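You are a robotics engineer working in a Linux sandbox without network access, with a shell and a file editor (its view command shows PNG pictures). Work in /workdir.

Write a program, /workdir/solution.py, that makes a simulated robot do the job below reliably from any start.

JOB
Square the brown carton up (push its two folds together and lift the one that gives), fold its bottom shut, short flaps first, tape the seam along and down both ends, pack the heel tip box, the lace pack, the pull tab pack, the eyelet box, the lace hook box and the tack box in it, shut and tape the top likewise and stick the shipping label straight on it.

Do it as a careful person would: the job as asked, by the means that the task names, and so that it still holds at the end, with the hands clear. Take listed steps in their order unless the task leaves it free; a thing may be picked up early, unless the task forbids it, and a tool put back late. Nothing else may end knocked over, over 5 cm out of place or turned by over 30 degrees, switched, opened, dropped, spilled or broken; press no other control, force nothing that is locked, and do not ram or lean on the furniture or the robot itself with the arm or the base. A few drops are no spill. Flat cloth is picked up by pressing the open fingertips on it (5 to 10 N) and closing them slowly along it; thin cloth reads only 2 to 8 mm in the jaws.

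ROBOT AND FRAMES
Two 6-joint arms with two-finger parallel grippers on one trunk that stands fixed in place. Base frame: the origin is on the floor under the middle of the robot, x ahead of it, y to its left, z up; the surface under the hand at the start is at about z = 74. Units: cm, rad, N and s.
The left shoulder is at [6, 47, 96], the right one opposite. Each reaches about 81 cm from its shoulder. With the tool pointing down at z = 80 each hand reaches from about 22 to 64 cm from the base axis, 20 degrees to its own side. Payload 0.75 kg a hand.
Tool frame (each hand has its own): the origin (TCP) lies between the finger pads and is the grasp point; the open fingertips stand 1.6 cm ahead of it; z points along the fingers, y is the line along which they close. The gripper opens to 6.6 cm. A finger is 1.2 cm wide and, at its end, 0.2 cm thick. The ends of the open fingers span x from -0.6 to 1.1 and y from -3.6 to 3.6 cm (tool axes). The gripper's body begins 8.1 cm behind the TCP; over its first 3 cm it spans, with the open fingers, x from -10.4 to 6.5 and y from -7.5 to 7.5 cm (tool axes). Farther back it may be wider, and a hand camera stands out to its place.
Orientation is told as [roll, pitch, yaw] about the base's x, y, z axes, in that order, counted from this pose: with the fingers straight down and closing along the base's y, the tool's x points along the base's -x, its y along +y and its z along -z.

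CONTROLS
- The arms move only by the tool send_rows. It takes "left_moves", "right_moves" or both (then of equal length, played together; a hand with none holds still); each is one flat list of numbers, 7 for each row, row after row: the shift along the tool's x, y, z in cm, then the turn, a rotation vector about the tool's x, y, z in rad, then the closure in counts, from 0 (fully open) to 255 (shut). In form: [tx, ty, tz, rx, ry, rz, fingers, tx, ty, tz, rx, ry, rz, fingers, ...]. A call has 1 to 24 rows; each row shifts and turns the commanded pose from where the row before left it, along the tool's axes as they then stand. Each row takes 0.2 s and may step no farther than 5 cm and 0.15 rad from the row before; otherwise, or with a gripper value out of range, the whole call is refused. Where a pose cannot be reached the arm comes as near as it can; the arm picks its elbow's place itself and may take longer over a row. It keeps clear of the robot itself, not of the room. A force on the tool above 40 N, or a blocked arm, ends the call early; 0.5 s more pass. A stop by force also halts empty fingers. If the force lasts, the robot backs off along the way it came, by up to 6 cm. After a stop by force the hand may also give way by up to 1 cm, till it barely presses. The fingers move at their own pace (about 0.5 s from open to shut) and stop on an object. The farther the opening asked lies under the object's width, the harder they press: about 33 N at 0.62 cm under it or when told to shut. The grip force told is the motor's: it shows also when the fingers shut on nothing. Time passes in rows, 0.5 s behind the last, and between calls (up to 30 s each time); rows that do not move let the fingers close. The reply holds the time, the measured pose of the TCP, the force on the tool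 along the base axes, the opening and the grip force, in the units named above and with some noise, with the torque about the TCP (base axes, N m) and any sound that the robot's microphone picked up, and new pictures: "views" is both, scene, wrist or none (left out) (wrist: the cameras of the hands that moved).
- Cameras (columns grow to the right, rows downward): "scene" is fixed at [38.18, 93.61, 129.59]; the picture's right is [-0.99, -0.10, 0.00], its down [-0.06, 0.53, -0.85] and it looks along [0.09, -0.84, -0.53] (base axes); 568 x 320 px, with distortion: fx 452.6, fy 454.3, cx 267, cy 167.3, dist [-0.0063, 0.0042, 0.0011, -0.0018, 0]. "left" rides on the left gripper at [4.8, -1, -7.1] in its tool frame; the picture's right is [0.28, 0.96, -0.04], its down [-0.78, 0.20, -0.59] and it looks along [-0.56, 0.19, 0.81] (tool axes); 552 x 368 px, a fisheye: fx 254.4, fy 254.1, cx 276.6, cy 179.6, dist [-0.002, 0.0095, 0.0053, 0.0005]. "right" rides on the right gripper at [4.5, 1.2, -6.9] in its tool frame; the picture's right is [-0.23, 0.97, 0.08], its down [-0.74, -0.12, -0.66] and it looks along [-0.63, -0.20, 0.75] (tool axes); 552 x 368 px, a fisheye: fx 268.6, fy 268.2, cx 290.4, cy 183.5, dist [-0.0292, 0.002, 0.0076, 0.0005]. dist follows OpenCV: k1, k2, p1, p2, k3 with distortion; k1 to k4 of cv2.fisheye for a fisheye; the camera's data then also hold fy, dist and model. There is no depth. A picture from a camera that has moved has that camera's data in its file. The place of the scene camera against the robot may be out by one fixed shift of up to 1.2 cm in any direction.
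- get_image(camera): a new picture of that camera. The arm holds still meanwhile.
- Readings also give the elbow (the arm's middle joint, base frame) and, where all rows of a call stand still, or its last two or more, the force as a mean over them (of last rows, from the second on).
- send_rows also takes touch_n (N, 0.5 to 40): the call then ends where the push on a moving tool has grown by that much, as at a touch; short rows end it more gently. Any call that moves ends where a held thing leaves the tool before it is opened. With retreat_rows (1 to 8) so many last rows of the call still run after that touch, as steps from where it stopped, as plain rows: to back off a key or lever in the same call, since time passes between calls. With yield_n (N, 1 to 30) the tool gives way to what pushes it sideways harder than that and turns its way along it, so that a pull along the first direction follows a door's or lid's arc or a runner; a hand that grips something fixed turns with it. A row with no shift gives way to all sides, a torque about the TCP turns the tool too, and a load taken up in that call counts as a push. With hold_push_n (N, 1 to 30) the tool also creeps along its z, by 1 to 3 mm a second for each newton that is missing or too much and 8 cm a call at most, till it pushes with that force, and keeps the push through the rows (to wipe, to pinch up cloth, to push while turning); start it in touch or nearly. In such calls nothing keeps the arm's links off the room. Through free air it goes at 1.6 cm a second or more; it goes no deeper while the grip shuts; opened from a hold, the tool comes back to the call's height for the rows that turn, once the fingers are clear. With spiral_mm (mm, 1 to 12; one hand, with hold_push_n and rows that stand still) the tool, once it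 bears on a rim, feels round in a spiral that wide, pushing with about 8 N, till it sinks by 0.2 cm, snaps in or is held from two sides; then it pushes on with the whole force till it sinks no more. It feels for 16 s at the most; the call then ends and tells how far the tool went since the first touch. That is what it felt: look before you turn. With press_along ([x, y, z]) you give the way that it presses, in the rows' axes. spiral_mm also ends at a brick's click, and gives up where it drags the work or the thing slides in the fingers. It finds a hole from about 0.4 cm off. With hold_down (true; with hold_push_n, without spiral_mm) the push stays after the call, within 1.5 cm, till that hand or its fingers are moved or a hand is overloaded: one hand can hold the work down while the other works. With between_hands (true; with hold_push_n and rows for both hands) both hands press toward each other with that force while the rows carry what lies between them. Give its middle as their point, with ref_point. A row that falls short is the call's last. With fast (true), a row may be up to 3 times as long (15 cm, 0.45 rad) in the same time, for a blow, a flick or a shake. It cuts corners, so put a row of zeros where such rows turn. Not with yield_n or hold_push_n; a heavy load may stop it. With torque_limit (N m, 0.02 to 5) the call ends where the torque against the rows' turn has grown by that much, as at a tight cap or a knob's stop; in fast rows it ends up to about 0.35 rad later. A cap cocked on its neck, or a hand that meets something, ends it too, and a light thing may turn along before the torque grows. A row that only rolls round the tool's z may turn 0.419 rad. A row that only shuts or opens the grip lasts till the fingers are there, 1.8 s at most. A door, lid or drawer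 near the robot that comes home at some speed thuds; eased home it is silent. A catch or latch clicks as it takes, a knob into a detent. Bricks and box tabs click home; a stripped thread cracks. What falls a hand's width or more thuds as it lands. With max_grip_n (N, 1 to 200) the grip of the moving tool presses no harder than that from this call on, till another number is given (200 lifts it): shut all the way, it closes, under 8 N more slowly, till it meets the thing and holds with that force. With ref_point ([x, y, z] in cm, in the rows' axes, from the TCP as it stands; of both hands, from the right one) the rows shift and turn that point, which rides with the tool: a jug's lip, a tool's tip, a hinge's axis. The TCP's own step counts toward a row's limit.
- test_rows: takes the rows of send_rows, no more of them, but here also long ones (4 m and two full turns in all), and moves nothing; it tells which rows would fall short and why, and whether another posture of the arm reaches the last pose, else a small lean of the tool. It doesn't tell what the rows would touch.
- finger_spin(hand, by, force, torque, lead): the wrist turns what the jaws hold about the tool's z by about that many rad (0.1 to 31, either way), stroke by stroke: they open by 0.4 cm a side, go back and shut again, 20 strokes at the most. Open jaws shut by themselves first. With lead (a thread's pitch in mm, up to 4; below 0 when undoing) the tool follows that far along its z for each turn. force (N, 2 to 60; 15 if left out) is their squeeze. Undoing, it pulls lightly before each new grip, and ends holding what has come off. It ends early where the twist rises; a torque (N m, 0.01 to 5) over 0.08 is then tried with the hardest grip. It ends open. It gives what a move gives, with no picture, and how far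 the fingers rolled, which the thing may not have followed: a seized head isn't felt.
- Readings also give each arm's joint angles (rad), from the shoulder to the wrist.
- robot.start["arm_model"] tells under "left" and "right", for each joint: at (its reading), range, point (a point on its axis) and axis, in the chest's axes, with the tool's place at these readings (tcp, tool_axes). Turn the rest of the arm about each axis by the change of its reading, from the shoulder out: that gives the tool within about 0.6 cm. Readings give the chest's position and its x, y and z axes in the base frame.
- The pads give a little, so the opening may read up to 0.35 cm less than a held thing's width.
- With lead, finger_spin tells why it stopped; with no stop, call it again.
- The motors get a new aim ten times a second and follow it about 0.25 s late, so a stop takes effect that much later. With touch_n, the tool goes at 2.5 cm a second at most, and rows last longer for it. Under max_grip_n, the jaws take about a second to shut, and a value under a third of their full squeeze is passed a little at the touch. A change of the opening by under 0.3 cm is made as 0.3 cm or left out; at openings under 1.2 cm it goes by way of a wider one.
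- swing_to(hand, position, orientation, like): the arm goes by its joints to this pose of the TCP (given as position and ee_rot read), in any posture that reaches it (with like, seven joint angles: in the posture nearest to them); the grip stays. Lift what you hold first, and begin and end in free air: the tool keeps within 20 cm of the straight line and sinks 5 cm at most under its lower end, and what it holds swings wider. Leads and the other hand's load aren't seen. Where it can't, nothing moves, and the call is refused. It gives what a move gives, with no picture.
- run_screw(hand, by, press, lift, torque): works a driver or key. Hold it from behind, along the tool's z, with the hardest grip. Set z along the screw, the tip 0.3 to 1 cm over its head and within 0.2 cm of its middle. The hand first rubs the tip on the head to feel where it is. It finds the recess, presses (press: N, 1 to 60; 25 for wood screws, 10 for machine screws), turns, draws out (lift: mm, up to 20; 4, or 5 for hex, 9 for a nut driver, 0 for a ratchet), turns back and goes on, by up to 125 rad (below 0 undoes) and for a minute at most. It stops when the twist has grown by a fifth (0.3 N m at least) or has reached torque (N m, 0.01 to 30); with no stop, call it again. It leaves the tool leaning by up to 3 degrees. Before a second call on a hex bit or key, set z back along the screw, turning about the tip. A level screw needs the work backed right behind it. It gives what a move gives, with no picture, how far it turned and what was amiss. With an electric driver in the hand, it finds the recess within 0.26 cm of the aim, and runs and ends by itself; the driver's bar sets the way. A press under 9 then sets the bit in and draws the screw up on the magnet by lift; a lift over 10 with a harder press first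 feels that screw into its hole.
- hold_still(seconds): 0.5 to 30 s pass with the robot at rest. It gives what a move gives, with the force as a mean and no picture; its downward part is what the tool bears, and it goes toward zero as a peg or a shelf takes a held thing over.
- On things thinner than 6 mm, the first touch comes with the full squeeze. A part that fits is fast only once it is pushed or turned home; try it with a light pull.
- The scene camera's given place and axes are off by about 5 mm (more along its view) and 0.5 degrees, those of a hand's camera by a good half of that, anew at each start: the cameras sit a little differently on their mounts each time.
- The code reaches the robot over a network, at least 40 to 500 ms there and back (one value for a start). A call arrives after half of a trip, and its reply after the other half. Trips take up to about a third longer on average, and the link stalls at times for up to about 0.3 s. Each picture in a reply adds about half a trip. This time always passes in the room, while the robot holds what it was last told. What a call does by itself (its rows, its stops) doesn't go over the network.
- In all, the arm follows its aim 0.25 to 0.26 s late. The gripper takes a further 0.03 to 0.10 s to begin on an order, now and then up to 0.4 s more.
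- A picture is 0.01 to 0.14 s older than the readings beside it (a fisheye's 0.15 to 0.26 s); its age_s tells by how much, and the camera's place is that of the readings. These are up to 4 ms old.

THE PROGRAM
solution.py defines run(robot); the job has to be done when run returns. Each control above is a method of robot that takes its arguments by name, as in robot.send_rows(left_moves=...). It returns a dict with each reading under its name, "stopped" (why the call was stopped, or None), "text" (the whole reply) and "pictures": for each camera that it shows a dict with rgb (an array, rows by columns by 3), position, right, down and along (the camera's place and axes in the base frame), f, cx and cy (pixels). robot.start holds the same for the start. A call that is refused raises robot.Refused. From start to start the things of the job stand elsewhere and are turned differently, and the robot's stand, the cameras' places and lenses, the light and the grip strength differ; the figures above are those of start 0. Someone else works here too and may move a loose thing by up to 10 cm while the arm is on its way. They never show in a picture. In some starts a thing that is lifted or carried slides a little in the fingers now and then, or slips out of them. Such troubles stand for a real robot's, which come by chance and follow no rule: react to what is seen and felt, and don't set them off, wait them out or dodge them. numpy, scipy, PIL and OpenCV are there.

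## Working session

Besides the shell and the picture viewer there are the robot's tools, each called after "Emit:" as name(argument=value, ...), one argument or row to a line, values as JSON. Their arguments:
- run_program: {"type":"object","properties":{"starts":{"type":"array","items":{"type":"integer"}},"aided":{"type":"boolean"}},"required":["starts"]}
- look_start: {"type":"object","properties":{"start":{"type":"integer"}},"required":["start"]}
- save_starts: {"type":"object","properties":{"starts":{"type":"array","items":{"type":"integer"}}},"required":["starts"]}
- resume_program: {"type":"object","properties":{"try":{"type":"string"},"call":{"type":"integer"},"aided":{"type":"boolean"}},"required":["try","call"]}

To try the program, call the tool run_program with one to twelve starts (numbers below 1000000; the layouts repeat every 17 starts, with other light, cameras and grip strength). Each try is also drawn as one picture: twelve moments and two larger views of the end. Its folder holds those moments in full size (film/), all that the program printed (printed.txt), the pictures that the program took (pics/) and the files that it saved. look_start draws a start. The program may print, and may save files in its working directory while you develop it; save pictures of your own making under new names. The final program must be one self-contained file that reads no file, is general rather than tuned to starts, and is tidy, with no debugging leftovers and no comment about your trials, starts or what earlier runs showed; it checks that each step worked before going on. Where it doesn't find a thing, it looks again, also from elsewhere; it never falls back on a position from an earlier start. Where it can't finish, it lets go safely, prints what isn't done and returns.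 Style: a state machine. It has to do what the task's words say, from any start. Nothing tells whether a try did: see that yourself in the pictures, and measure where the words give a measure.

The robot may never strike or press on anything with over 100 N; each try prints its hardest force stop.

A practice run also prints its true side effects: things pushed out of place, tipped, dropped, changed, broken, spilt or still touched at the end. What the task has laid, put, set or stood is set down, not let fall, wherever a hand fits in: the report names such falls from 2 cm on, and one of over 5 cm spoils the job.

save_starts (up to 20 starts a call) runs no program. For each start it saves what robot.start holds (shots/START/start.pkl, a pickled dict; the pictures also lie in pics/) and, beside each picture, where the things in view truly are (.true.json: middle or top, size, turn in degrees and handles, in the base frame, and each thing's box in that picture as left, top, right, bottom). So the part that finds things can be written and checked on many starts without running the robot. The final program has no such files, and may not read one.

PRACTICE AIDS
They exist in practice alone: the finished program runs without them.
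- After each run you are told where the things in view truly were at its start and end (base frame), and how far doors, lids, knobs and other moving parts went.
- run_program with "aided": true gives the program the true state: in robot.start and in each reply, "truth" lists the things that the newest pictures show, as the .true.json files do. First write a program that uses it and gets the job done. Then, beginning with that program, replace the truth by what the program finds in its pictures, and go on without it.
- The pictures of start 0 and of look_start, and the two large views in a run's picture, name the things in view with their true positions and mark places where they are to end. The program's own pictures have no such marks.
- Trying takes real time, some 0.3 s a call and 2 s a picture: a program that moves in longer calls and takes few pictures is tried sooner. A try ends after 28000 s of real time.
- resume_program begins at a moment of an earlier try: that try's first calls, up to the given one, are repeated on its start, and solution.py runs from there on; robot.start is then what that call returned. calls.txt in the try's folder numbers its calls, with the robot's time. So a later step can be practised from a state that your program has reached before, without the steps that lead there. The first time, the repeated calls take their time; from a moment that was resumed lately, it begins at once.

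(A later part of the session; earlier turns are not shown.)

```bash
cd /workdir && cat src/a_base.py src/b_model.py
```

```text
import math
import numpy as np
import cv2
from scipy.spatial.transform import Rotation

UP = np.array([0.0, 0.0, 1.0])
FINGERS_DOWN = np.diag([-1.0, 1.0, -1.0])
SIDES = ("left", "right")
rad = math.radians


def vec(*a):
    return np.array(a, float)


def unit(v):
    v = np.asarray(v, float)
    return v / (np.linalg.norm(v, axis=-1, keepdims=True) + 1e-12)


def norm(v):
    return float(np.linalg.norm(v))


def wrap(a, period=2 * math.pi):
    return (a + period / 2) % period - period / 2


def turn(v):
    return cv2.Rodrigues(np.asarray(v, float).reshape(3))[0]


def turn_of(R):
    return Rotation.from_matrix(R).as_rotvec()


def rx(a):
    c, s = math.cos(a), math.sin(a)
    return np.array([[1, 0, 0], [0, c, -s], [0, s, c]])


def ry(a):
    c, s = math.cos(a), math.sin(a)
    return np.array([[c, 0, s], [0, 1, 0], [-s, 0, c]])


def rz(a):
    c, s = math.cos(a), math.sin(a)
    return np.array([[c, -s, 0], [s, c, 0], [0, 0, 1]])


def aim(heading, dip, spin=0.0):
    """Tool axes with the fingers toward a heading, dipped below level and spun about themselves (degrees)."""
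    return rz(rad(heading)) @ ry(rad(90 + dip)) @ rz(rad(spin))


def axes(z, x=None, y=None):
    """Tool axes from the way the fingers point and a hint for x or y."""
    z = unit(z)
    if x is None:
        x = np.cross(y, z)
    x = unit(x - z * np.dot(x, z))
    return np.column_stack([x, np.cross(z, x), z])


class Pose:
    def __init__(self, p=(0, 0, 0), R=None):
        self.p = np.array(p, float)
        self.R = np.eye(3) if R is None else np.array(R, float)

    def __mul__(self, other):
        return Pose(self.p + self.R @ other.p, self.R @ other.R)

    def __call__(self, *points):
        points = points[0] if len(points) == 1 else points
        return np.asarray(points, float) @ self.R.T + self.p

    def inv(self):
        return Pose(-self.R.T @ self.p, self.R.T)

    def moved(self, shift):
        return Pose(self.p + shift, self.R)

    def ahead(self, d):
        return self.moved(self.R[:, 2] * d)

    def toward(self, other, s):
        return Pose(self.p + s * (other.p - self.p), self.R @ turn(s * turn_of(self.R.T @ other.R)))

    def __repr__(self):
        return "%s z%s x%s" % (np.round(self.p, 2), np.round(self.R[:, 2], 3), np.round(self.R[:, 0], 3))


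class Camera:
    """A picture with its lens and its place."""

    def __init__(self, data):
        self.rgb = np.ascontiguousarray(np.asarray(data["rgb"], np.uint8))
        self.h, self.w = self.rgb.shape[:2]
        u, _, vt = np.linalg.svd(np.column_stack([data["right"], data["down"], data["along"]]))
        self.pose = Pose(data["position"], u @ vt)
        self.f = vec(data["f"], data.get("fy", data["f"]))
        self.c = vec(data["cx"], data["cy"])
        self.k = np.r_[np.asarray(data.get("dist", ()), float), np.zeros(5)]
        self.fisheye = data.get("model") == "fisheye"

    def pixels_of(self, q):
        k = self.k
        if self.fisheye:
            r = np.hypot(q[..., 0], q[..., 1]) + 1e-9
            t = np.arctan2(r, q[..., 2])
            s = np.minimum(t, 1.4) ** 2
            d = t * (1 + s * (k[0] + s * (k[1] + s * (k[2] + s * k[3]))))
            return q[..., :2] * (d / r)[..., None] * self.f + self.c
        z = np.maximum(q[..., 2], 1e-3)
        x, y = q[..., 0] / z, q[..., 1] / z
        s = np.minimum(x * x + y * y, 2.0)
        g = 1 + s * (k[0] + s * (k[1] + s * k[4]))
        u = x * g + 2 * k[2] * x * y + k[3] * (s + 2 * x * x)
        v = y * g + k[2] * (s + 2 * y * y) + 2 * k[3] * x * y
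        return np.stack([u, v], -1) * self.f + self.c

    def project(self, points):
        return self.pixels_of((np.asarray(points, float) - self.pose.p) @ self.pose.R)

    def rays(self, pixels):
        m = (np.asarray(pixels, float) - self.c) / self.f
        k = self.k
        if self.fisheye:
            d = np.linalg.norm(m, axis=-1) + 1e-9
            t = d.copy()
            for _ in range(8):
                s = np.minimum(t, 1.4) ** 2
                t = d / (1 + s * (k[0] + s * (k[1] + s * (k[2] + s * k[3]))))
            q = np.concatenate([m * (np.sin(t) / d)[..., None], np.cos(t)[..., None]], -1)
        else:
            q = np.concatenate([m, np.ones_like(m[..., :1])], -1)
            for _ in range(5):
                q[..., :2] += m - (self.pixels_of(q) - self.c) / self.f
        return unit(q) @ self.pose.R.T

    def on_level(self, pixels, z):
        d = self.rays(pixels)
        return self.pose.p + d * ((z - self.pose.p[2]) / np.minimum(d[..., 2:], -1e-3))


def spins(angles, axis):
    """Turns about the y (1) or z (2) axis, one for each angle."""
    c, s = np.cos(angles), np.sin(angles)
    i, j = (axis + 1) % 3, (axis + 2) % 3
    R = np.zeros(np.shape(angles) + (3, 3))
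    R[..., axis, axis], R[..., i, i], R[..., j, j], R[..., i, j], R[..., j, i] = 1, c, c, -s, s
    return R


class Linkage:
    """Joint angles of one arm for tool poses, and the other way round."""
    UPPER, FORE, HAND, CRANK = 30.58, 30.0, 19.97, 0.196
    LOW = vec(-3.054, -1.815, 0.035, -3.054, -1.833, -3.054)
    HIGH = vec(3.054, 1.222, 3.107, 3.054, 2.199, 3.054)

    def __init__(self, side, shoulder):
        self.sign = 1.0 if side == "right" else -1.0
        self.shoulder = np.array(shoulder, float)

    def stretch(self, pose):
        return norm(pose.ahead(-self.HAND).p - self.shoulder)

    def solve(self, p, R):
        """Both postures (wrist bent one way or the other) for each of the poses."""
        w = p - self.HAND * R[..., 2] - self.shoulder
        d = np.clip(np.linalg.norm(w, axis=-1), 1, self.UPPER + self.FORE - 1e-6)
        az = np.arctan2(w[..., 1], w[..., 0])
        line = np.arctan2(np.hypot(w[..., 0], w[..., 1]), w[..., 2])
        upper = line - np.arccos((self.UPPER ** 2 + d * d - self.FORE ** 2) / (2 * self.UPPER * d))
        fore = line + np.arccos((self.FORE ** 2 + d * d - self.UPPER ** 2) / (2 * self.FORE * d))
        m = np.swapaxes(spins(az, 2) @ spins(fore, 1), -1, -2) @ R
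        bend = np.arccos(np.clip(m[..., 2, 2], -1, 1))
        roll, spin = np.arctan2(m[..., 1, 2], m[..., 0, 2]), np.arctan2(m[..., 2, 1], -m[..., 2, 0])
        s, lift = self.sign, upper - self.CRANK
        return np.array([np.stack([s * az, lift, fore - lift, s * wrap(roll + flip), way * bend, s * wrap(spin + flip)], -1)
                         for way, flip in ((1, 0), (-1, math.pi))])

    def sweep(self, q):
        """Elbow, wrist and tool axes for each of the postures."""
        s = self.sign
        a = spins(s * q[..., 0], 2)
        elbow = self.shoulder + (a @ spins(q[..., 1] + self.CRANK, 1))[..., 2] * self.UPPER
        f = a @ spins(q[..., 1] + q[..., 2], 1)
        return elbow, elbow + f[..., 2] * self.FORE, f @ spins(s * q[..., 3], 2) @ spins(q[..., 4], 1) @ spins(s * q[..., 5], 2)

    def postures(self, pose):
        return self.solve(pose.p, pose.R)

    def frames(self, q):
        elbow, wrist, R = self.sweep(q)
        return elbow, wrist, Pose(wrist + R[:, 2] * self.HAND, R)

    def nearest(self, pose, q):
        """The posture for this pose that follows on from q."""
        return min(q + wrap(self.postures(pose) - q), key=lambda c: np.abs(c - q).sum())

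    def slack(self, q):
        """How far the nearest joint is from its stop; the stretched elbow counts as one."""
        return np.minimum(np.minimum(q - self.LOW, self.HIGH - q).min(-1), (q[..., 2] - self.CRANK - 0.25) / 2)

    def weight(self, q, carried=(0, (0, 0, 0))):
        """Torque of the arm's own weight, and of a mass at a place in the hand, about each joint, N m."""
        s = self.sign
        elbow, wrist, tool = self.frames(q)
        a = rz(s * q[0])
        f = a @ ry(q[1] + q[2])
        axis = np.array([s * UP, a[:, 1], a[:, 1], s * f[:, 2], (f @ rz(s * q[3]))[:, 1], s * tool.R[:, 2]])
        pivot = np.array([self.shoulder, self.shoulder, elbow, wrist, wrist, wrist])
        torque = np.zeros(6)
        for last, mass, p in ((1, 0.8, self.shoulder + (elbow - self.shoulder) * 0.68), (2, 0.5, elbow + (wrist - elbow) * 0.35),
                              (3, 0.41, elbow + (wrist - elbow) * 0.84), (4, 0.115, tool(0, 0, -15.3)), (5, 0.59, tool(-2.4, 0, -9.5)),
                              (5, carried[0], tool(carried[1]))):
            arm = p - pivot[:last + 1]
            torque[:last + 1] += 0.0981 * mass * (axis[:last + 1, 1] * arm[:, 0] - axis[:last + 1, 0] * arm[:, 1])
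        return torque


def pose_read(reply, side):
    roll, pitch, yaw = reply[side + "_ee_rot"]
    return Pose(reply[side + "_position"], rz(yaw) @ ry(pitch) @ rx(roll) @ FINGERS_DOWN)


def joints_read(reply, side):
    return np.delete(np.array(reply[side + "_joint angles"], float), 2)


class Boxes:
    """A thing made of boxes, each given as (pose, half sizes)."""
    CORNERS = np.array([[x, y, z] for x in (-1, 1) for y in (-1, 1) for z in (-1, 1)], float)

    def __init__(self, parts):
        self.parts = list(parts)
        self.p = np.array([a.p for a, _ in self.parts])
        self.R = np.array([a.R for a, _ in self.parts])
        self.half = np.array([h for _, h in self.parts], float)

    def place(self, index, local):
        return self.p[index] + np.einsum("nij,nj->ni", self.R[index], local)

    def corners(self):
        return self.p[:, None] + np.einsum("bij,bcj->bci", self.R, self.CORNERS * self.half[:, None])

    def depths(self, origin, rays):
        """How far each ray goes before it meets each box."""
        o = np.einsum("bij,bi->bj", self.R, origin - self.p)[:, None]
        d = rays @ self.R
        d[np.abs(d) < 1e-9] = 1e-9
        mid, wide = -o / d, self.half[:, None] / np.abs(d)
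        near, far = (mid - wide).max(2), (mid + wide).min(2)
        return np.where((near < far) & (far > 0), near, np.inf)

    def distance(self, points):
        """How far each point is from the nearest box (negative inside)."""
        flat = np.ascontiguousarray(points.reshape(-1, 3).T, np.float32)
        best = np.full(flat.shape[1], 99, np.float32)
        for p, R, half in zip(self.p, self.R, self.half):
            d = np.abs(np.float32(R.T) @ flat - np.float32(R.T @ p)[:, None]) - np.float32(half)[:, None]
            best = np.minimum(best, np.sqrt((np.maximum(d, 0) ** 2).sum(0)) + np.minimum(d.max(0), 0))
        return best.reshape(points.shape[:-1])

    def contour(self, cam, spacing):
        """Points of the visible contour edges: box, place in it, pixel, outward normal, depth of what lies behind."""
        eye = np.einsum("bij,bi->bj", self.R, cam.pose.p - self.p)
        rows = []
        for b, (e, h) in enumerate(zip(eye, self.half)):
            for k, i, j in ((0, 1, 2), (1, 2, 0), (2, 0, 1)):
                n = int(2 * h[k] / spacing)
                for si, sj in ((-1, -1), (-1, 1), (1, -1), (1, 1)):
                    if n and (si * e[i] > h[i]) != (sj * e[j] > h[j]):
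                        row = np.zeros((n, 10))
                        row[:, i], row[:, j] = si * h[i], sj * h[j]
                        row[:, k] = ((np.arange(n) + 0.5) * 2 / n - 1) * h[k]
                        row[:, 3 + k], row[:, 6 + i], row[:, 6 + j], row[:, 9] = 0.02, si * 0.02, sj * 0.02, b
                        rows.append(row)
        rows = np.vstack(rows)
        index, local = rows[:, 9].astype(int), rows[:, :3]
        points = self.place(index, local)
        uv = cam.project(points)
        normal = unit(cam.project(self.place(index, local + rows[:, 3:6])) - uv)[:, ::-1] * (1, -1)
        normal *= np.sign(((cam.project(self.place(index, local + rows[:, 6:9])) - uv) * normal).sum(1))[:, None]
        away = np.linalg.norm(points - cam.pose.p, axis=1)
        seen = self.depths(cam.pose.p, unit(points - cam.pose.p)).min(0) > away - 0.05
        seen &= (uv > 3).all(1) & (uv < (cam.w - 4, cam.h - 4)).all(1) & ((points - cam.pose.p) @ cam.pose.R[:, 2] > 0.3 * away)
        index, local, uv, normal = index[seen], local[seen], uv[seen], normal[seen]
        behind = self.depths(cam.pose.p, cam.rays(uv + 0.3 * normal)).min(0)
        behind = np.minimum(behind, self.depths(cam.pose.p, cam.rays(uv + 4 * normal)).min(0))
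        return index, local, uv, normal, behind - away[seen]


CARD, LONG, SHORT, FLAP = 0.38, 24.0, 17.0, 8.6
RIM = (5.06, 4.68, 5.06, 4.68)
FRONT, RIGHT, BACK, LEFT = range(4)
BOTTOM, TOP = -1, 1
INSET = (0.38, 0.36)


def wall_frames(pose, corner=math.pi / 2):
    """Frames in the middle of the front, right, back and left wall: x along it, y outward, z to the top."""
    a, b = vec(-LONG / 2, SHORT / 2, 0), vec(LONG / 2, SHORT / 2, 0)
    side = SHORT * vec(math.cos(corner), -math.sin(corner), 0)
    ring = [a, b, b + side, a + side, a]
    frames = []
    for p, q in zip(ring, ring[1:]):
        R = axes(UP, x=q - p)
        frames.append(pose * Pose((p + q) / 2 + R[:, 1] * CARD / 2, R))
    return frames


def flap_frame(wall, k, end, fold):
    """Frame on a flap's crease: x along it, y out of its outer face, z to its free edge."""
    return wall * Pose((0, 0, end * RIM[k]), (np.eye(3) if end == TOP else ry(math.pi)) @ rx(fold))


def carton_boxes(pose, corner=math.pi / 2, bottom=(0, 0, 0, 0), top=(0, 0, 0, 0)):
    """The four walls, the four bottom flaps and the four top flaps."""
    walls = wall_frames(pose, corner)
    wide = (LONG / 2, SHORT / 2) * 2
    parts = [(walls[k], (wide[k], CARD / 2, RIM[k])) for k in range(4)]
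    for end, folds in ((BOTTOM, bottom), (TOP, top)):
        parts += [(flap_frame(walls[k], k, end, folds[k]).ahead(FLAP / 2), (wide[k] - INSET[k % 2], CARD / 2, FLAP / 2))
                  for k in range(4)]
    return Boxes(parts)


def lying(x, y, yaw, table):
    """Pose of the carton when it lies on its front wall; yaw tells the way to its right wall."""
    return Pose((x, y, table + CARD + SHORT / 2), rz(yaw) @ rx(-math.pi / 2))


class Carton:
    """Where the carton is and how its creases stand."""

    def __init__(self, pose, corner, folds=np.zeros(8)):
        self.pose, self.corner, self.folds = pose, corner, np.array(folds, float)

    def flaps(self, end):
        return self.folds[:4] if end == BOTTOM else self.folds[4:]

    def boxes(self):
        return carton_boxes(self.pose, self.corner, self.flaps(BOTTOM), self.flaps(TOP))

    def middle(self):
        return self.pose(SHORT / 2 * math.cos(self.corner), SHORT / 2 * (1 - math.sin(self.corner)), 0)

    def crease(self, k, end, fold=0.0):
        return flap_frame(wall_frames(self.pose, self.corner)[k], k, end, fold)

    def upper_end(self):
        return TOP if self.pose.R[2, 2] > 0 else BOTTOM

    def lid(self):
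        """Frame on the outer face of the upper end when shut: x along the seam toward the robot, y to the right arm."""
        along = self.pose.R[:, 0] * np.sign(self.pose.R[:, 0] @ (-1, 0.4, 0))
        return Pose(self.middle() + UP * (RIM[FRONT] + CARD / 2), axes(UP, x=along))

    def facing(self, x, y):
        """The wall that faces this way in the lid's frame."""
        return int(np.argmax([wall.R[:, 1] @ self.lid().R @ (x, y, 0) for wall in wall_frames(self.pose, self.corner)]))


def standing(middle, yaw, end, folds=np.zeros(8)):
    """The square carton with one end up; yaw tells the way to its right wall."""
    return Carton(Pose(middle, rz(yaw) @ (np.eye(3) if end == TOP else rx(math.pi))), math.pi / 2, folds)


ROLLER, ROLL = 1.2, 5.3
ROLL_AXLE, HANDLE = vec(-10.5, 5.95, 0), vec(-23.3, 3.3, 0)
GUN_BALLS = np.array([(0, 0, w, 1.25) for w in (-1.6, 0, 1.6)] + [(-1.7, 1.7, w, 1.2) for w in (-1.6, 0, 1.6)] + [(-4.6, 2.7, 0, 2.8)]
                     + [(*(ROLL_AXLE + rz(a)[:, 0] * 2.8), 2.9) for a in np.arange(6) * math.pi / 3]
                     + [(*(HANDLE + (u, 0, 0)), 1.8) for u in (-4.8, -2.4, 0, 2.4, 4.8)])


def gun_parts(pose):
    """The tape gun. Its frame sits in the roller: x toward the nose, y to the blade's side, z along the axle."""
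    parts = [(Pose(HANDLE), (6.2, 1.1, 1.7)), (Pose((-3.3, 2.6, 0), rz(-0.7)), (5.4, 1.6, 2.7))]
    parts += [(Pose(ROLL_AXLE, rz(a)), (4.9, 2.2, 2.9)) for a in np.arange(4) * math.pi / 4]
    return [(pose * p, half) for p, half in parts]


FINGER_BALLS = np.array([(0.0, 0.15, 1.25, 0.35), (0.5, 0.15, 1.25, 0.35), (0.25, 0.45, 0.3, 0.8), (-0.5, 0.75, -1.1, 0.8),
                         (0.8, 0.75, -1.1, 0.8), (-0.8, 1.1, -2.6, 1.05), (1.0, 1.1, -2.6, 1.05), (-1.4, 1.4, -4.5, 1.2),
                         (1.3, 1.4, -4.5, 1.2), (-2.2, 1.7, -6.8, 1.35), (1.2, 1.7, -6.8, 1.35)])
FINGER_ENDS = 14


def hand_balls(side, width):
    """Balls (x, y, z, radius) that fill a gripper, the fingertips first."""
    eye = 1.3 if side == "right" else -1.3
    balls = [(x, s * (y + width / 2), z, r) for x, y, z, r in FINGER_BALLS for s in (-1, 1)]
    balls += [(x, y, -9.4, 1.75) for x in (-1.1, 0.4) for y in np.linspace(-6.3, 6.3, 6)]
    return np.array(balls + [(5.2, eye, -8.4, 1.45), (3.2, eye, -8.8, 0.9), (-8.6, 0, -11.7, 3.1), (-5, 0, -12.3, 1.7),
                             (-1.3, 0, -12.3, 3.1)])


def sample(image, pixels):
    pixels = np.asarray(pixels, np.float32)
    return cv2.remap(image, pixels[..., 0], pixels[..., 1], cv2.INTER_LINEAR, borderMode=cv2.BORDER_REPLICATE)
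```

```bash
cd /workdir && cat src/c_motion.py src/d_plan.py
```

```text
TIP = 1.6
OPEN, SHUT = 0, 255


def tips(point, R, x=0.0, y=0.0):
    """Tool pose that puts the fingertips, or a spot beside them, at this point."""
    return Pose(np.asarray(point, float) - R @ (x, y, TIP), R)


def gap(width):
    """Closure that gives this opening."""
    return float(np.clip(255 * (1 - width / 6.6), 0, 255))


class Setback(Exception):
    """A step did not go as it should."""


class Arm:
    """One arm: where it truly is, where it is meant to be, and what it has been told."""
    FRICTION = vec(2.7, 10.0, 4.5, 3.2, 5.0, 3.8) / 1000
    BINDING = vec(0, 1.5, 0.7, 0, 0, 0) / 1000
    SAG = vec(0, 3.25, 1.7, 13, 8, 8) / 1000
    LINK_RADII = (4.2, 4.0, 3.5, 3.5, 3.0, 3.0, 4.5, 4.5, 3.5, 3.5)

    def __init__(self, side, start):
        self.side = side
        self.link = Linkage(side, np.add(start["chest position"], start["arm_model"][side]["point"][1]))
        self.offsets = np.zeros(6)
        self.mount_shift, self.mount_turn = np.zeros(3), np.zeros(3)
        self.grip = OPEN
        self.carry()
        self.read(start)
        self.rebase()

    def carry(self, balls=np.zeros((0, 4)), mass=(0, (0, 0, 0)), up=None):
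        """Note what the hand holds: its shape, its mass and middle, and the side of it that has to stay up."""
        self.load, self.mass, self.load_up = balls, mass, up

    def read(self, reply):
        self.reading = joints_read(reply, self.side)
        self.force = np.array(reply[self.side + "_contact_force"], float)
        self.torque = np.array(reply[self.side + "_ft_torque"], float)
        self.width = reply[self.side + "_width"]

    @property
    def q(self):
        return self.reading + self.offsets

    @property
    def pose(self):
        return self.link.frames(self.q)[2]

    @property
    def goal(self):
        return self.link.frames(self.goal_q)[2]

    def rebase(self):
        self.goal_q = self.q
        self.drift, self.trim = np.zeros(6), np.zeros(6)
        self.told = self.order(self.q, self.drift)

    def lead(self, q, drift):
        """How far the soft joints have to be asked beyond q to come to rest there."""
        weight = self.link.weight(q, self.mass)
        return (self.FRICTION + self.BINDING * np.abs(weight)) * drift - self.SAG * weight

    def order(self, q, drift):
        return self.link.frames(q - self.offsets + self.lead(q, drift) + self.trim)[2]

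    def balls(self, q, width=None):
        """Middles and radii of the balls of hand, load and links, for each of the postures."""
        elbow, wrist, R = self.link.sweep(np.asarray(q))
        own = np.vstack([hand_balls(self.side, self.width if width is None else width), self.load, (-0.7, 0, -16, 3.8)])
        hand = wrist[..., None, :] + (own[:, :3] + (0, 0, Linkage.HAND)) @ np.swapaxes(R, -1, -2)
        links = [wrist + (elbow - wrist) * s for s in np.linspace(0, 1, 7)]
        links += [elbow + (self.link.shoulder - elbow) * s for s in (0.2, 0.4, 0.6)]
        return np.concatenate([hand, np.stack(links, -2)], -2), np.r_[own[:, 3], self.LINK_RADII]

    def leg(self, q0, target, n):
        """Joint angles of n steps to a pose (in a straight line) or to a posture."""
        if isinstance(target, Pose):
            start, steps = self.link.frames(q0)[2], [q0]
            for i in range(n):
                steps.append(self.link.nearest(start.toward(target, (i + 1) / n), steps[-1]))
            return steps[1:]
        return [q0 + (target - q0) * (i + 1) / n for i in range(n)]

    def leg_rows(self, q0, target, pace):
        steps = [q0] + self.leg(q0, target, 8)
        poses = [self.link.frames(q)[2] for q in steps]
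        length = sum(norm(b.p - a.p) for a, b in zip(poses, poses[1:]))
        angle = sum(norm(turn_of(a.R.T @ b.R)) for a, b in zip(poses, poses[1:]))
        joints = np.abs(np.diff(steps, axis=0)).sum(0).max()
        return max(1, math.ceil(max(length / pace, angle / min(0.125, 0.05 + 0.04 * pace), joints / 0.25) - 1e-3))


class Body:
    """Both arms and the calls that move them."""

    def __init__(self, robot):
        self.robot = robot
        self.arms = {side: Arm(side, robot.start) for side in SIDES}
        self.left, self.right = self.arms["left"], self.arms["right"]
        self.reply = robot.start

    def take(self, reply):
        self.reply = reply
        for arm in self.arms.values():
            arm.read(reply)

    def move(self, left=None, right=None, pace=2.0, **options):
        """Play lists of stages: a pose, a posture or None (stay), alone or paired with a closure."""
        ways = {self.arms[s]: w if isinstance(w, list) else [w] for s, w in zip(SIDES, (left, right)) if w is not None}
        tracks = {arm: [(arm.goal_q, arm.drift, arm.grip, arm.told)] for arm in ways}
        for i in range(max(map(len, ways.values()))):
            stages = {}
            for arm, way in ways.items():
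                q, _, grip, _ = tracks[arm][-1]
                stage = way[i] if i < len(way) else None
                target, grip = stage if isinstance(stage, tuple) else (stage, grip)
                stages[arm] = q, q if target is None else target, grip
            n = max(arm.leg_rows(q, target, pace) for arm, (q, target, _) in stages.items())
            for arm, (q0, target, grip) in stages.items():
                for q in arm.leg(q0, target, n):
                    before, drift = tracks[arm][-1][:2]
                    drift = np.clip(drift + (q - before) / 0.003, -1, 1)
                    tracks[arm].append((q, drift, grip, arm.order(q, drift)))
        return self.play(tracks, options)

    def play(self, tracks, options):
        rows = []
        for i in range(1, len(next(iter(tracks.values())))):
            steps = [track[i - 1][3].inv() * track[i][3] for track in tracks.values()]
            n = 1 + int(max(max(norm(s.p) / 4.9, norm(turn_of(s.R)) / 0.148) for s in steps))
            rows += [{arm: track[i][:3] + (track[i - 1][3].toward(track[i][3], (j + 1) / n),) for arm, track in tracks.items()}
                     for j in range(n)]
        size = math.ceil(len(rows) / math.ceil(len(rows) / 24))
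        for first in range(0, len(rows), size):
            moves = {arm.side + "_moves": [] for arm in tracks}
            for row in rows[first:first + size]:
                for arm, state in row.items():
                    step = arm.told.inv() * state[3]
                    arm.goal_q, arm.drift, arm.grip, arm.told = state
                    moves[arm.side + "_moves"] += [float(v) for v in (*step.p, *turn_of(step.R), arm.grip)]
            self.take(self.robot.send_rows(**moves, **options))
            if self.reply["stopped"] or "out of reach" in self.reply["text"]:
                for arm in tracks:
                    self.anchor(arm)
                return False
        return True

    def anchor(self, arm):
        """Rows are relative: tell the arm its own pose once, so that the commanded pose is known."""
        arm.rebase()
        angles = Rotation.from_matrix(arm.told.R @ FINGERS_DOWN).as_euler("xyz")
        try:
            self.take(self.robot.swing_to(hand=arm.side, position=arm.told.p.tolist(), orientation=angles.tolist(),
                                          like=self.reply[arm.side + "_joint angles"]))
        except self.robot.Refused as e:
            print("   anchor refused", e)

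    def settle(self, *arms, within=0.15):
        """Correct what is left between the goal and the true pose."""
        for _ in range(3):
            off = [arm for arm in arms if norm(arm.goal.p - arm.pose.p) > within]
            if not off:
                return
            for arm in off:
                error = arm.goal_q - arm.q
                told = arm.link.nearest(arm.told, arm.reading) + arm.offsets
                back = (error * arm.drift < 0) & (np.abs(error) > 0.002)
                arm.drift = np.where(back, np.sign(error), arm.drift)
                arm.trim = np.where(back, arm.trim, told + error * (np.abs(error) > 0.001) - arm.goal_q - arm.lead(arm.goal_q, arm.drift))
            self.move(**{arm.side: [None] for arm in off})


FRAME = [(Pose((-10, 0, 63.3)), (30, 62, 20)), (Pose((6, 47, 88)), (7, 7, 10)), (Pose((6, -47, 88)), (7, 7, 10))]


def ball_gaps(a, ra, b, rb):
    """Least gap between two sets of balls."""
    d = (a ** 2).sum(-1)[..., None] + (b ** 2).sum(-1)[..., None, :] - 2 * a @ np.swapaxes(b, -1, -2)
    return (np.sqrt(np.maximum(d, 0)) - ra[:, None] - rb).min((-1, -2))


class Space:
    """What one arm has to keep clear of: things, the work (which its finger ends and load may touch) and the other arm."""
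    LEVER = vec(55, 55, 45, 22, 24, 12)

    def __init__(self, arm, things, work=(), other=None, width=None):
        self.arm, self.other, self.width = arm, other, width
        self.things, self.work = Boxes(list(things) + FRAME), Boxes(work)

    def clearance(self, q):
        c, r = self.arm.balls(q, self.width)
        links = len(Arm.LINK_RADII)
        free = (self.things.distance(c) - r).min(-1)
        body = np.r_[FINGER_ENDS:len(r) - links - 1 - len(self.arm.load), len(r) - links - 1:len(r)]
        free = np.minimum(free, (self.work.distance(c[..., body, :]) - r[body]).min(-1))
        free = np.minimum(free, ball_gaps(c[..., :-links - 1, :], r[:-links - 1], c[..., 2 - links:, :], r[2 - links:]))
        if self.other is not None:
            free = np.minimum(free, ball_gaps(c, r, *self.other) - 0.5)
        if self.arm.load_up is not None:
            free = np.minimum(free, 12 + 40 * (self.arm.link.sweep(q)[2] @ self.arm.load_up)[..., 2])
        return free

    def rate(self, ways, bias=0.0, margin=2.0):
        """Cost of each way (equally long lists of poses) in its better posture, and the joint angles along it."""
        link = self.arm.link
        q = link.solve(np.array([[a.p for a in way] for way in ways]), np.array([[a.R for a in way] for way in ways]))
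        q = np.unwrap(q, axis=2)
        slack = link.slack(q - self.arm.offsets).min(-1)
        bend = np.abs(q[..., 4]).min(-1)
        jump = np.abs(np.diff(q[..., 3], axis=2, prepend=q[..., :1, 3])).max(-1)
        cost = bias + 30 * np.maximum(0.25 - slack, 0) ** 2 + 15 * np.maximum(0.5 - bend, 0) ** 2
        cost = cost + 0.03 * np.abs(q[:, :, 0] - self.arm.goal_q).sum(-1) + 0.1 * (q[:, :, 0, 4] < 0)
        cost[(slack < 0.03) | (bend < 0.17) | (jump > 1.3)] = np.inf
        usable = np.isfinite(cost)
        if usable.any():
            free = self.clearance(q[usable]).min(-1)
            cost[usable] += 4 * (np.maximum(margin - free, 0) / margin) ** 2 + 20 * np.maximum(-free, 0)
        best, each = cost.argmin(0), np.arange(len(ways))
        return cost[best, each], q[best, each]

    def choose(self, ways, bias=0.0, margin=2.0, limit=10.0):
        """The number of the best way and the joint angles along it."""
        cost, q = self.rate(ways, np.asarray(bias), margin)
        best = int(cost.argmin())
        self.cost = cost[best]
        if self.cost > limit:
            raise Setback("the %s hand has no room to work" % self.arm.side)
        return best, q[best]

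    def route(self, start, end, margin=2.0):
        """Postures that lead from start to end through free air."""
        ends = self.clearance(np.array([start, end]))
        span = lambda a, b: np.linalg.norm((a - b) * self.LEVER, axis=-1)

        def reached(a, b):
            line = np.linspace(a, b, int(span(a, b) / 1.2) + 2)
            need = np.minimum(ends[0] + 0.04 * span(line, start), ends[1] + 0.04 * span(line, end)) - 0.15
            blocked = np.flatnonzero(self.clearance(line) < np.minimum(need, margin))
            return (line[max(blocked[0] - 2, 0)], False) if len(blocked) else (b, True)

        def branch(tree, i):
            return [] if i < 0 else branch(tree, tree[1][i]) + [tree[0][i]]

        def grow(tree, toward):
            i = int(span(np.array(tree[0]), toward).argmin())
            q, whole = reached(tree[0][i], toward)
            tree[0].append(q)
            tree[1].append(i)
            return q, whole

        if reached(start, end)[1]:
            return [end]
        chance = np.random.default_rng(0)
        low = np.maximum(Linkage.LOW + 0.2, (-0.9, -1.2, 0.7, -3, -1.6, -3))
        high = np.minimum(Linkage.HIGH - 0.2, (1.7, 1.0, 2.7, 3, 1.9, 3))
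        trees, found = (([start], [-1]), ([end], [-1])), []
        for n in range(900):
            spread = vec(0.4, 0.4, 0.4, 0.6, 0.6, 0.8) * min(0.5 + n / 60, 2.5)
            toward = start + (end - start) * chance.uniform(0, 1) + spread * (chance.normal(size=6) - (0, 0.7, 0.2, 0, 0, 0))
            if grow(trees[1 - n % 2], grow(trees[n % 2], np.clip(toward, low, high))[0])[1]:
                path = branch(trees[0], len(trees[0][0]) - 1) + branch(trees[1], len(trees[1][0]) - 1)[-2::-1]
                found.append(self.shorten(path, lambda a, b: reached(a, b)[1]))
            if len(found) >= 4 or (found and n > 100):
                return min(found, key=lambda path: span(np.array(path[1:]), np.array(path[:-1])).sum())[1:]
        raise Setback("the %s arm finds no free way" % self.arm.side)

    @staticmethod
    def shorten(path, open_between):
        for _ in range(3):
            i = 1
            while i < len(path) - 1:
                if open_between(path[i - 1], path[i + 1]):
                    del path[i]
                    continue
                nearer = 0.7 * path[i] + 0.15 * (path[i - 1] + path[i + 1])
                if open_between(path[i - 1], nearer) and open_between(nearer, path[i + 1]):
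                    path[i] = nearer
                i += 1
        return path
```

```bash
cd /workdir && cat src/f_work.py src/g_steps.py
```

```text
class Worker(Body):
    """The arms in the room: what stands where, and free moves round it."""

    def __init__(self, robot):
        super().__init__(robot)
        self.table = None
        self.carton = None
        self.things = {}

    def other(self, arm):
        return self.right if arm is self.left else self.left

    def space(self, arm, touch=(), without=(), width=None, other="now"):
        """The room for one arm; the parts of the carton go by their numbers."""
        groups = dict(self.things, table=[(Pose((60, 0, self.table - 10)), (60, 90, 10))])
        groups.update({k: [part] for k, part in enumerate(self.carton.boxes().parts if self.carton else ())})
        named = lambda name, names: name in names or (isinstance(name, int) and "carton" in names)
        parts = lambda touched: [part for name, group in groups.items() for part in group
                                 if not named(name, without) and named(name, touch) == touched]
        mate = self.other(arm)
        balls = None if other is None else mate.balls(mate.goal_q if isinstance(other, str) else other)
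        return Space(arm, parts(False), parts(True), balls, width)

    def go(self, arm, way, **options):
        return self.move(**{arm.side: way}, **options)

    def travel(self, arm, q, grip=None, pace=4.0, **room):
        """Bring an arm to a posture through free air, and set its fingers on the way."""
        grip = arm.grip if grip is None else grip
        for _ in range(3):
            width = max(arm.width, 6.6 * (1 - grip / 255))
            route = self.space(arm, width=width, **room).route(arm.goal_q, q)
            if self.go(arm, [(stage, grip) for point in route for stage in (point, None)], pace=pace):
                if np.abs(arm.q - q).max() < 0.12:
                    return
                self.anchor(arm)
        raise Setback("the %s arm does not get through" % arm.side)

    def both(self, pairs, **options):
        return self.move(*map(list, zip(*pairs)), **options)

    def plan_both(self, ways, bias=0.0, limit=12.0, **room):
        """The number of the best of these ways for both hands, and the two postures in which it begins."""
        rated = [self.space(arm, other=None, **room).rate([[pair[i] for pair in way] for way in ways])
                 for i, arm in enumerate(self.arms.values())]
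        cost = rated[0][0] + rated[1][0] + bias
        for i in np.flatnonzero(cost < limit):
            apart = ball_gaps(*self.left.balls(rated[0][1][i], room.get("width")),
                              *self.right.balls(rated[1][1][i], room.get("width"))).min()
            cost[i] += max(2.5 - apart, 0) ** 2 + 20 * max(0.5 - apart, 0)
        best = int(cost.argmin())
        self.cost = cost[best]
        if self.cost > limit:
            raise Setback("the hands have no room to work")
        return best, (rated[0][1][best][0], rated[1][1][best][0])

    def travel_both(self, postures, *grips):
        """Bring both arms to their postures, first the one that finds the other out of its way."""
        goals = dict(zip(self.arms.values(), postures))
        room = lambda arm: ball_gaps(*arm.balls(goals[arm]), *self.other(arm).balls(self.other(arm).goal_q))
        first = max(goals, key=room)
        if room(first) < 2:
            self.park(self.other(first))
        for arm in (first, self.other(first)):
            self.travel(arm, goals[arm], grips[-1 if arm is self.right else 0])

    def park(self, arm):
        self.travel(arm, arm.link.postures(Pose(arm.link.shoulder * (1, 0.9, 1) + (30, 0, 6), aim(0, 90)))[0])


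STANDING = RIM[FRONT] + FLAP


def wall_hold(frame, span, dips=(0, 0)):
    """Both hands with the open fingertips on two walls; the frame has x from the left one to the right one, z along the tips."""
    hands = []
    for side, dip in zip((-1, 1), dips):
        R = axes(vec(-side * math.cos(rad(dip)), -math.sin(rad(dip)), 0), y=vec(0, 0, side))
        hands.append(frame * tips((side * span / 2, 0, 0), R, -0.25))
    return tuple(hands)


class Job(Worker):
    def square(self, over=134):
        flat = self.carton.pose
        site = Pose((*flat(-LONG / 2, SHORT / 2, 0)[:2], self.table), axes(UP, x=flat.R[:, 0]))

        def stop(foot, lift=0.0, dip=67):
            return tips(site(foot, 0, CARD + lift), site.R @ aim(0, dip), -0.25)

        def fork(corner, foot, spin, deep=0.0, push=0.0, lift=0.0):
            """The right hand astride the right fold, its lower finger so deep under it."""
            c, s = math.cos(rad(corner)), math.sin(rad(corner))
            dip, roll = np.interp(corner, (90, 140), (70, 60)), 0
            point = vec(foot + LONG + (SHORT - deep) * c + CARD * s - push, 0, CARD + (SHORT - deep) * s - CARD * c + lift)
            return tips(site(point), site.R @ aim(180, dip, 90 * spin) @ ry(-spin * rad(roll)), 0.25, -3.3 * spin)

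        spin = 1
        above, down = (stop(-1, 7), fork(2, 0, spin, 0, -1, 7)), (stop(-1, -0.25), fork(2, 0, spin, 0, -1, 0.45))
        opening = [(stop(foot, -0.2, dip), fork(corner, foot, spin, deep, push)) for corner, foot, dip, deep, push in (
            (20, 0, 67, 0, 3.5), (35, 0, 65, 0, 2.4), (50, 2, 58, 0, 1.5), (65, 6, 50, 0, 1.2), (80, 8, 42, 0.5, 1.0), (94, 8, 35, 1.3, 0.8))]
        folding = [fork(corner, 8, spin, deep, push) for corner, deep, push in ((104, 1.1, 0.7), (116, 0.6, 0.5), (126, 0.2, 0.3), (over, 0, 0.2))]
        ways = [[pair[0] for pair in [above, down] + opening], [pair[1] for pair in [above, down] + opening] + folding]
        plans = [self.space(arm, ["table"], ["carton"], 6.6, None).rate([ways[i]]) for i, arm in enumerate((self.left, self.right))]
        print("square", plans[0][0], plans[1][0]); assert plans[0][0] + plans[1][0] < 8
        self.travel(self.right, plans[1][1][0][0], OPEN)
        self.travel(self.left, plans[0][1][0][0], OPEN)
        lag = lambda: (self.right.pose.p - self.right.goal.p - self.left.pose.p + self.left.goal.p) @ site.R[:, 0]
        assert self.move(down[0], fork(0, 0, spin, 0, -1.3, -0.5), pace=1.2)
        floor = self.right.pose(0.25, -3.3 * spin, TIP)[2] - self.table
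        print("floor", floor)
        for high, push in ((0.75, 3.8), (0.5, 4.4), (1.0, 4.4)):
            assert self.move(stop(0, -0.3), fork(0, 0, spin, 0, -1, floor + high), pace=1.2)
            self.settle(self.right, within=0.1)
            assert self.move(right=fork(0, 0, spin, 0, 2.4, floor + high), pace=0.6)
            self.show("pinch %.2f" % lag())
            if lag() < 0.7:
                continue
            rising = [(stop(0, -0.3), fork(corner, 0, spin, 0, push - less, floor + 0.8)) for corner, less in ((3, 0.8), (10, 0))] + opening[:2]
            assert self.both(rising[:1], pace=0.5)
            assert self.both(rising[1:], pace=0.8)
            self.show("given %.2f" % lag())
            if lag() < 3.1:
                break
            assert self.both(rising[::-1])
        else:
            raise Setback('no')
        assert self.both(opening[2:], pace=1.2)
        assert self.move(left=[stop(2, 4, 44), stop(-14, 20, 44)])
        assert self.move(right=folding, pace=1.2)
        self.robot.hold_still(seconds=5); self.note("over")
        assert self.move(right=[fork(corner, 8, spin, deep, push) for corner, deep, push in ((130, 0, 0.2), (110, 0, 0.2), (100, -0.5, 0), (85, -4, 0))], pace=1.2)
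        self.note("free")

    def stand(self):
        lie = self.carton
        site = Pose((*lie.middle()[:2], self.table), axes(UP, x=lie.pose.R[:, 0]))
        def hold(corner, slant, dips=(5, 5), loose=0.0, lift=0.0, tipped=0.0):
            """Hands offset along the short walls, which stand at a slant."""
            offset = np.interp(corner, (120, 135), (10.5, 14))
            line = rz(rad(slant))[:2, :2] @ (LONG * math.sin(rad(corner)) + 2 * CARD + loose, offset + LONG * math.cos(rad(corner)))
            tilt = math.degrees(math.atan2(line[1], line[0]))
            z = STANDING if tipped else LONG / 2 * math.sin(rad(corner - 90 - slant)) + SHORT / 2 * math.cos(rad(slant))
            frame = Pose(site(0, 0, z + lift), site.R @ rx((1 - tipped) * math.pi / 2) @ rz(rad(tilt)))
            return wall_hold(frame, norm(line), (dips[0] + tilt, dips[1] - tilt))

        now = math.degrees(lie.corner)
        reach = [hold(now, now - 90, (32, 20), 8, 8), hold(now, now - 90, (32, 20), 3)]
        tipping = [hold(now, now - 90, (32, 20)), hold(100, 8, (28, 20)), hold(115, 8, (20, 15)), hold(128, 8, (10, 10)), hold(135, 8, loose=-2.5)]
        tipping += [hold(135, 8, (5, 5), 0, lift, s) for s, lift in ((0.05, 7), (0.3, 10), (0.5, 10), (0.75, 7.5), (1, 2.5), (1, 0.1))]
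        leave = [hold(c, s, (5, 5), loose, lift, 1) for c, s, loose, lift in ((135, 8, 0, 0), (115, 0, 0, 0), (100, -8, 0, 0), (90, -12, 2, 0), (90, -12, 8, 5))]
        plans = [self.space(arm, ["table"], ["carton"], 6.6, None).rate([[pair[i] for pair in reach + tipping + leave]])
                 for i, arm in enumerate((self.left, self.right))]
        print("stand", plans[0][0], plans[1][0]); assert plans[0][0] + plans[1][0] < 8
        self.travel(self.right, plans[1][1][0][0], OPEN)
        self.travel(self.left, plans[0][1][0][0], OPEN)
        for pair in [reach[1]] + tipping[:1] + [hold(90, 0, (30, 20))] + tipping[1:4] + [hold(135, 8)]:
            assert self.both([pair], pace=1.0)
            self.rel()
        self.note("held")
        assert self.both(tipping[5:-1], pace=1.5)
        self.note("tipped")
        assert self.both(tipping[-1:] + leave, pace=0.8)
        self.note("stood")

    def pinch(self, carton, k, along, tilt, spin, above=0.0):
        """A hand from above round an upright flap."""
        return carton.crease(k, carton.upper_end()) * tips((along, 0, FLAP - 3.3 + above), ry(math.pi + rad(tilt)) @ rz(rad(spin)))

    def slide(self, middle, yaw):
        """Slide the carton to another place by one of its long flaps."""
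        start = self.carton
        end = standing((*middle, start.middle()[2]), yaw, start.upper_end(), start.folds)
        stages = [(Carton(start.pose.toward(end.pose, s), start.corner), above)
                  for s, above in ((0, 6), (0, 0), (0.25, 0), (0.5, 0), (0.75, 0), (1, 0), (1, 6))]
        holds = [(k, along, tilt, spin) for k in (FRONT, BACK) for along in (-8, -4, 0, 4, 8) for tilt in range(-45, 46, 15) for spin in (0, 180)]
        ways = [[self.pinch(carton, *hold, above) for carton, above in stages] for hold in holds]
        bias = np.array([(tilt / 60) ** 2 for _, _, tilt, _ in holds])
        rated = {arm: self.space(arm, without=["carton"], width=4, other=None).rate(ways, bias) for arm in self.arms.values()}
        arm = min(rated, key=lambda arm: rated[arm][0].min())
        best = rated[arm][0].argmin()
        print("shift", arm.side, holds[best], rated[arm][0][best]); assert rated[arm][0][best] < 8
        self.park(self.other(arm))
        self.travel(arm, rated[arm][1][best][0], gap(4))
        way = ways[best]
        assert self.go(arm, [way[1], (None, SHUT), None, None] + way[2:-1] + [None, (None, gap(4)), None, way[-1]], pace=1.2)
        self.carton = end

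    def on_flap(self, k, fold, dip, spin, off=0.0, skew=0.0, reach=6.0):
        """The open fingertips on the outer face of an upper flap."""
        end = self.carton.upper_end()
        out = self.carton.crease(k, end).R[:, 1]
        return tips(self.carton.crease(k, end, rad(fold))(0, CARD / 2 + off, reach),
                    aim(math.degrees(math.atan2(-out[1], -out[0])) + skew, dip, spin), 0.25)

    def upper_flaps(self):
        return list(range(4, 8) if self.carton.upper_end() == BOTTOM else range(8, 12))

    def crease_long(self):
        flaps = self.carton.facing(0, -1), self.carton.facing(0, 1)
        stages = ((0, 4), (0, 1), (20, 0), (40, 0), (60, 0), (80, 0), (95, 0), (103, 0), (80, 0), (55, 1), (40, 4))
        ways = [[(self.on_flap(flaps[0], fold, np.interp(fold, (0, 90), (15, dip)), spins[0], off, skew),
                  self.on_flap(flaps[1], fold, np.interp(fold, (0, 90), (25, 60)), spins[1], off)) for fold, off in stages]
                for dip in (40, 55) for skew in (0, 25, 50) for spins in ((180, 180), (0, 180), (180, 0))]
        best, postures = self.plan_both(ways, touch=["carton"], without=self.upper_flaps(), width=6.6)
        print("crease", best, self.cost)
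        self.travel_both(postures, SHUT, OPEN)
        assert self.both(ways[best][1:-3], pace=1.0)
        self.robot.hold_still(seconds=8)
        assert self.both(ways[best][-3:])
        self.carton.flaps(self.carton.upper_end())[list(flaps)] = rad(53)

    def hold_gun(self, grasp):
        self.grasp = grasp
        gun = grasp.inv()
        self.right.carry(np.c_[gun(GUN_BALLS[:, :3]), GUN_BALLS[:, 3]], (0.5, gun(-11, 4.5, -0.3)), gun.R[:, 2])

    def take_gun(self):
        arm = self.right
        dips = (50, 56, 62, 68, 74)
        grasps = [tips((-17.3, HANDLE[1], -1.9), aim(0, dip, 180)) for dip in dips]
        ways = [[(self.gun * grasp).moved(UP * above) for above in (7, 0, 14)] for grasp in grasps]
        best, q = self.space(arm, ["gun", "table"], width=5).choose(ways, [dip / 20 - 2.5 for dip in dips])
        print("gun dip", dips[best])
        self.travel(arm, q[0], gap(5))
        assert self.go(arm, [ways[best][1], None, (None, SHUT), None, None], pace=1.2)
        del self.things["gun"]
        self.hold_gun(tips((-18.3, HANDLE[1], -1.9), aim(0, 42, 180)))
        assert self.go(arm, ways[best][2], pace=0.8)

    def hold_seam(self, along=7):
        lid = self.carton.lid()
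        ways = [[lid * tips((along, 0, above), aim(180, dip, spin), 0.25) for above in (9, 4, -1.6)] for dip in (60, 50, 40) for spin in (0, 180)]
        best, q = self.space(self.left, ["carton"], self.upper_flaps(), 6.6).choose(ways)
        print("hold", best)
        self.travel(self.left, q[0], OPEN)
        assert self.move(ways[best][1:], pace=1.0)
        self.carton.flaps(self.carton.upper_end())[:] = math.pi / 2

    def fold_short(self, over=142):
        flaps = sorted((LEFT, RIGHT), key=lambda k: -self.carton.crease(k, TOP).p[1])
        stages = [(0, 4), (0, 1)] + [(fold, 0) for fold in np.linspace(15, over, 8)]
        way = [tuple(self.on_flap(k, fold, np.interp(fold, (0, 130), (40, 85)), 180, off, reach=5.6) for k in flaps) for fold, off in stages]
        _, postures = self.plan_both([way], touch=["carton"], without=self.upper_flaps(), width=6.6)
        self.travel_both(postures, OPEN)
        assert self.both(way[1:], pace=1.0)
        self.robot.hold_still(seconds=8); self.note("over")
        assert self.both([tuple(hand.ahead(-17) for hand in way[-1])])
        self.carton.flaps(self.carton.upper_end())[flaps] = rad(over * 0.6)
```

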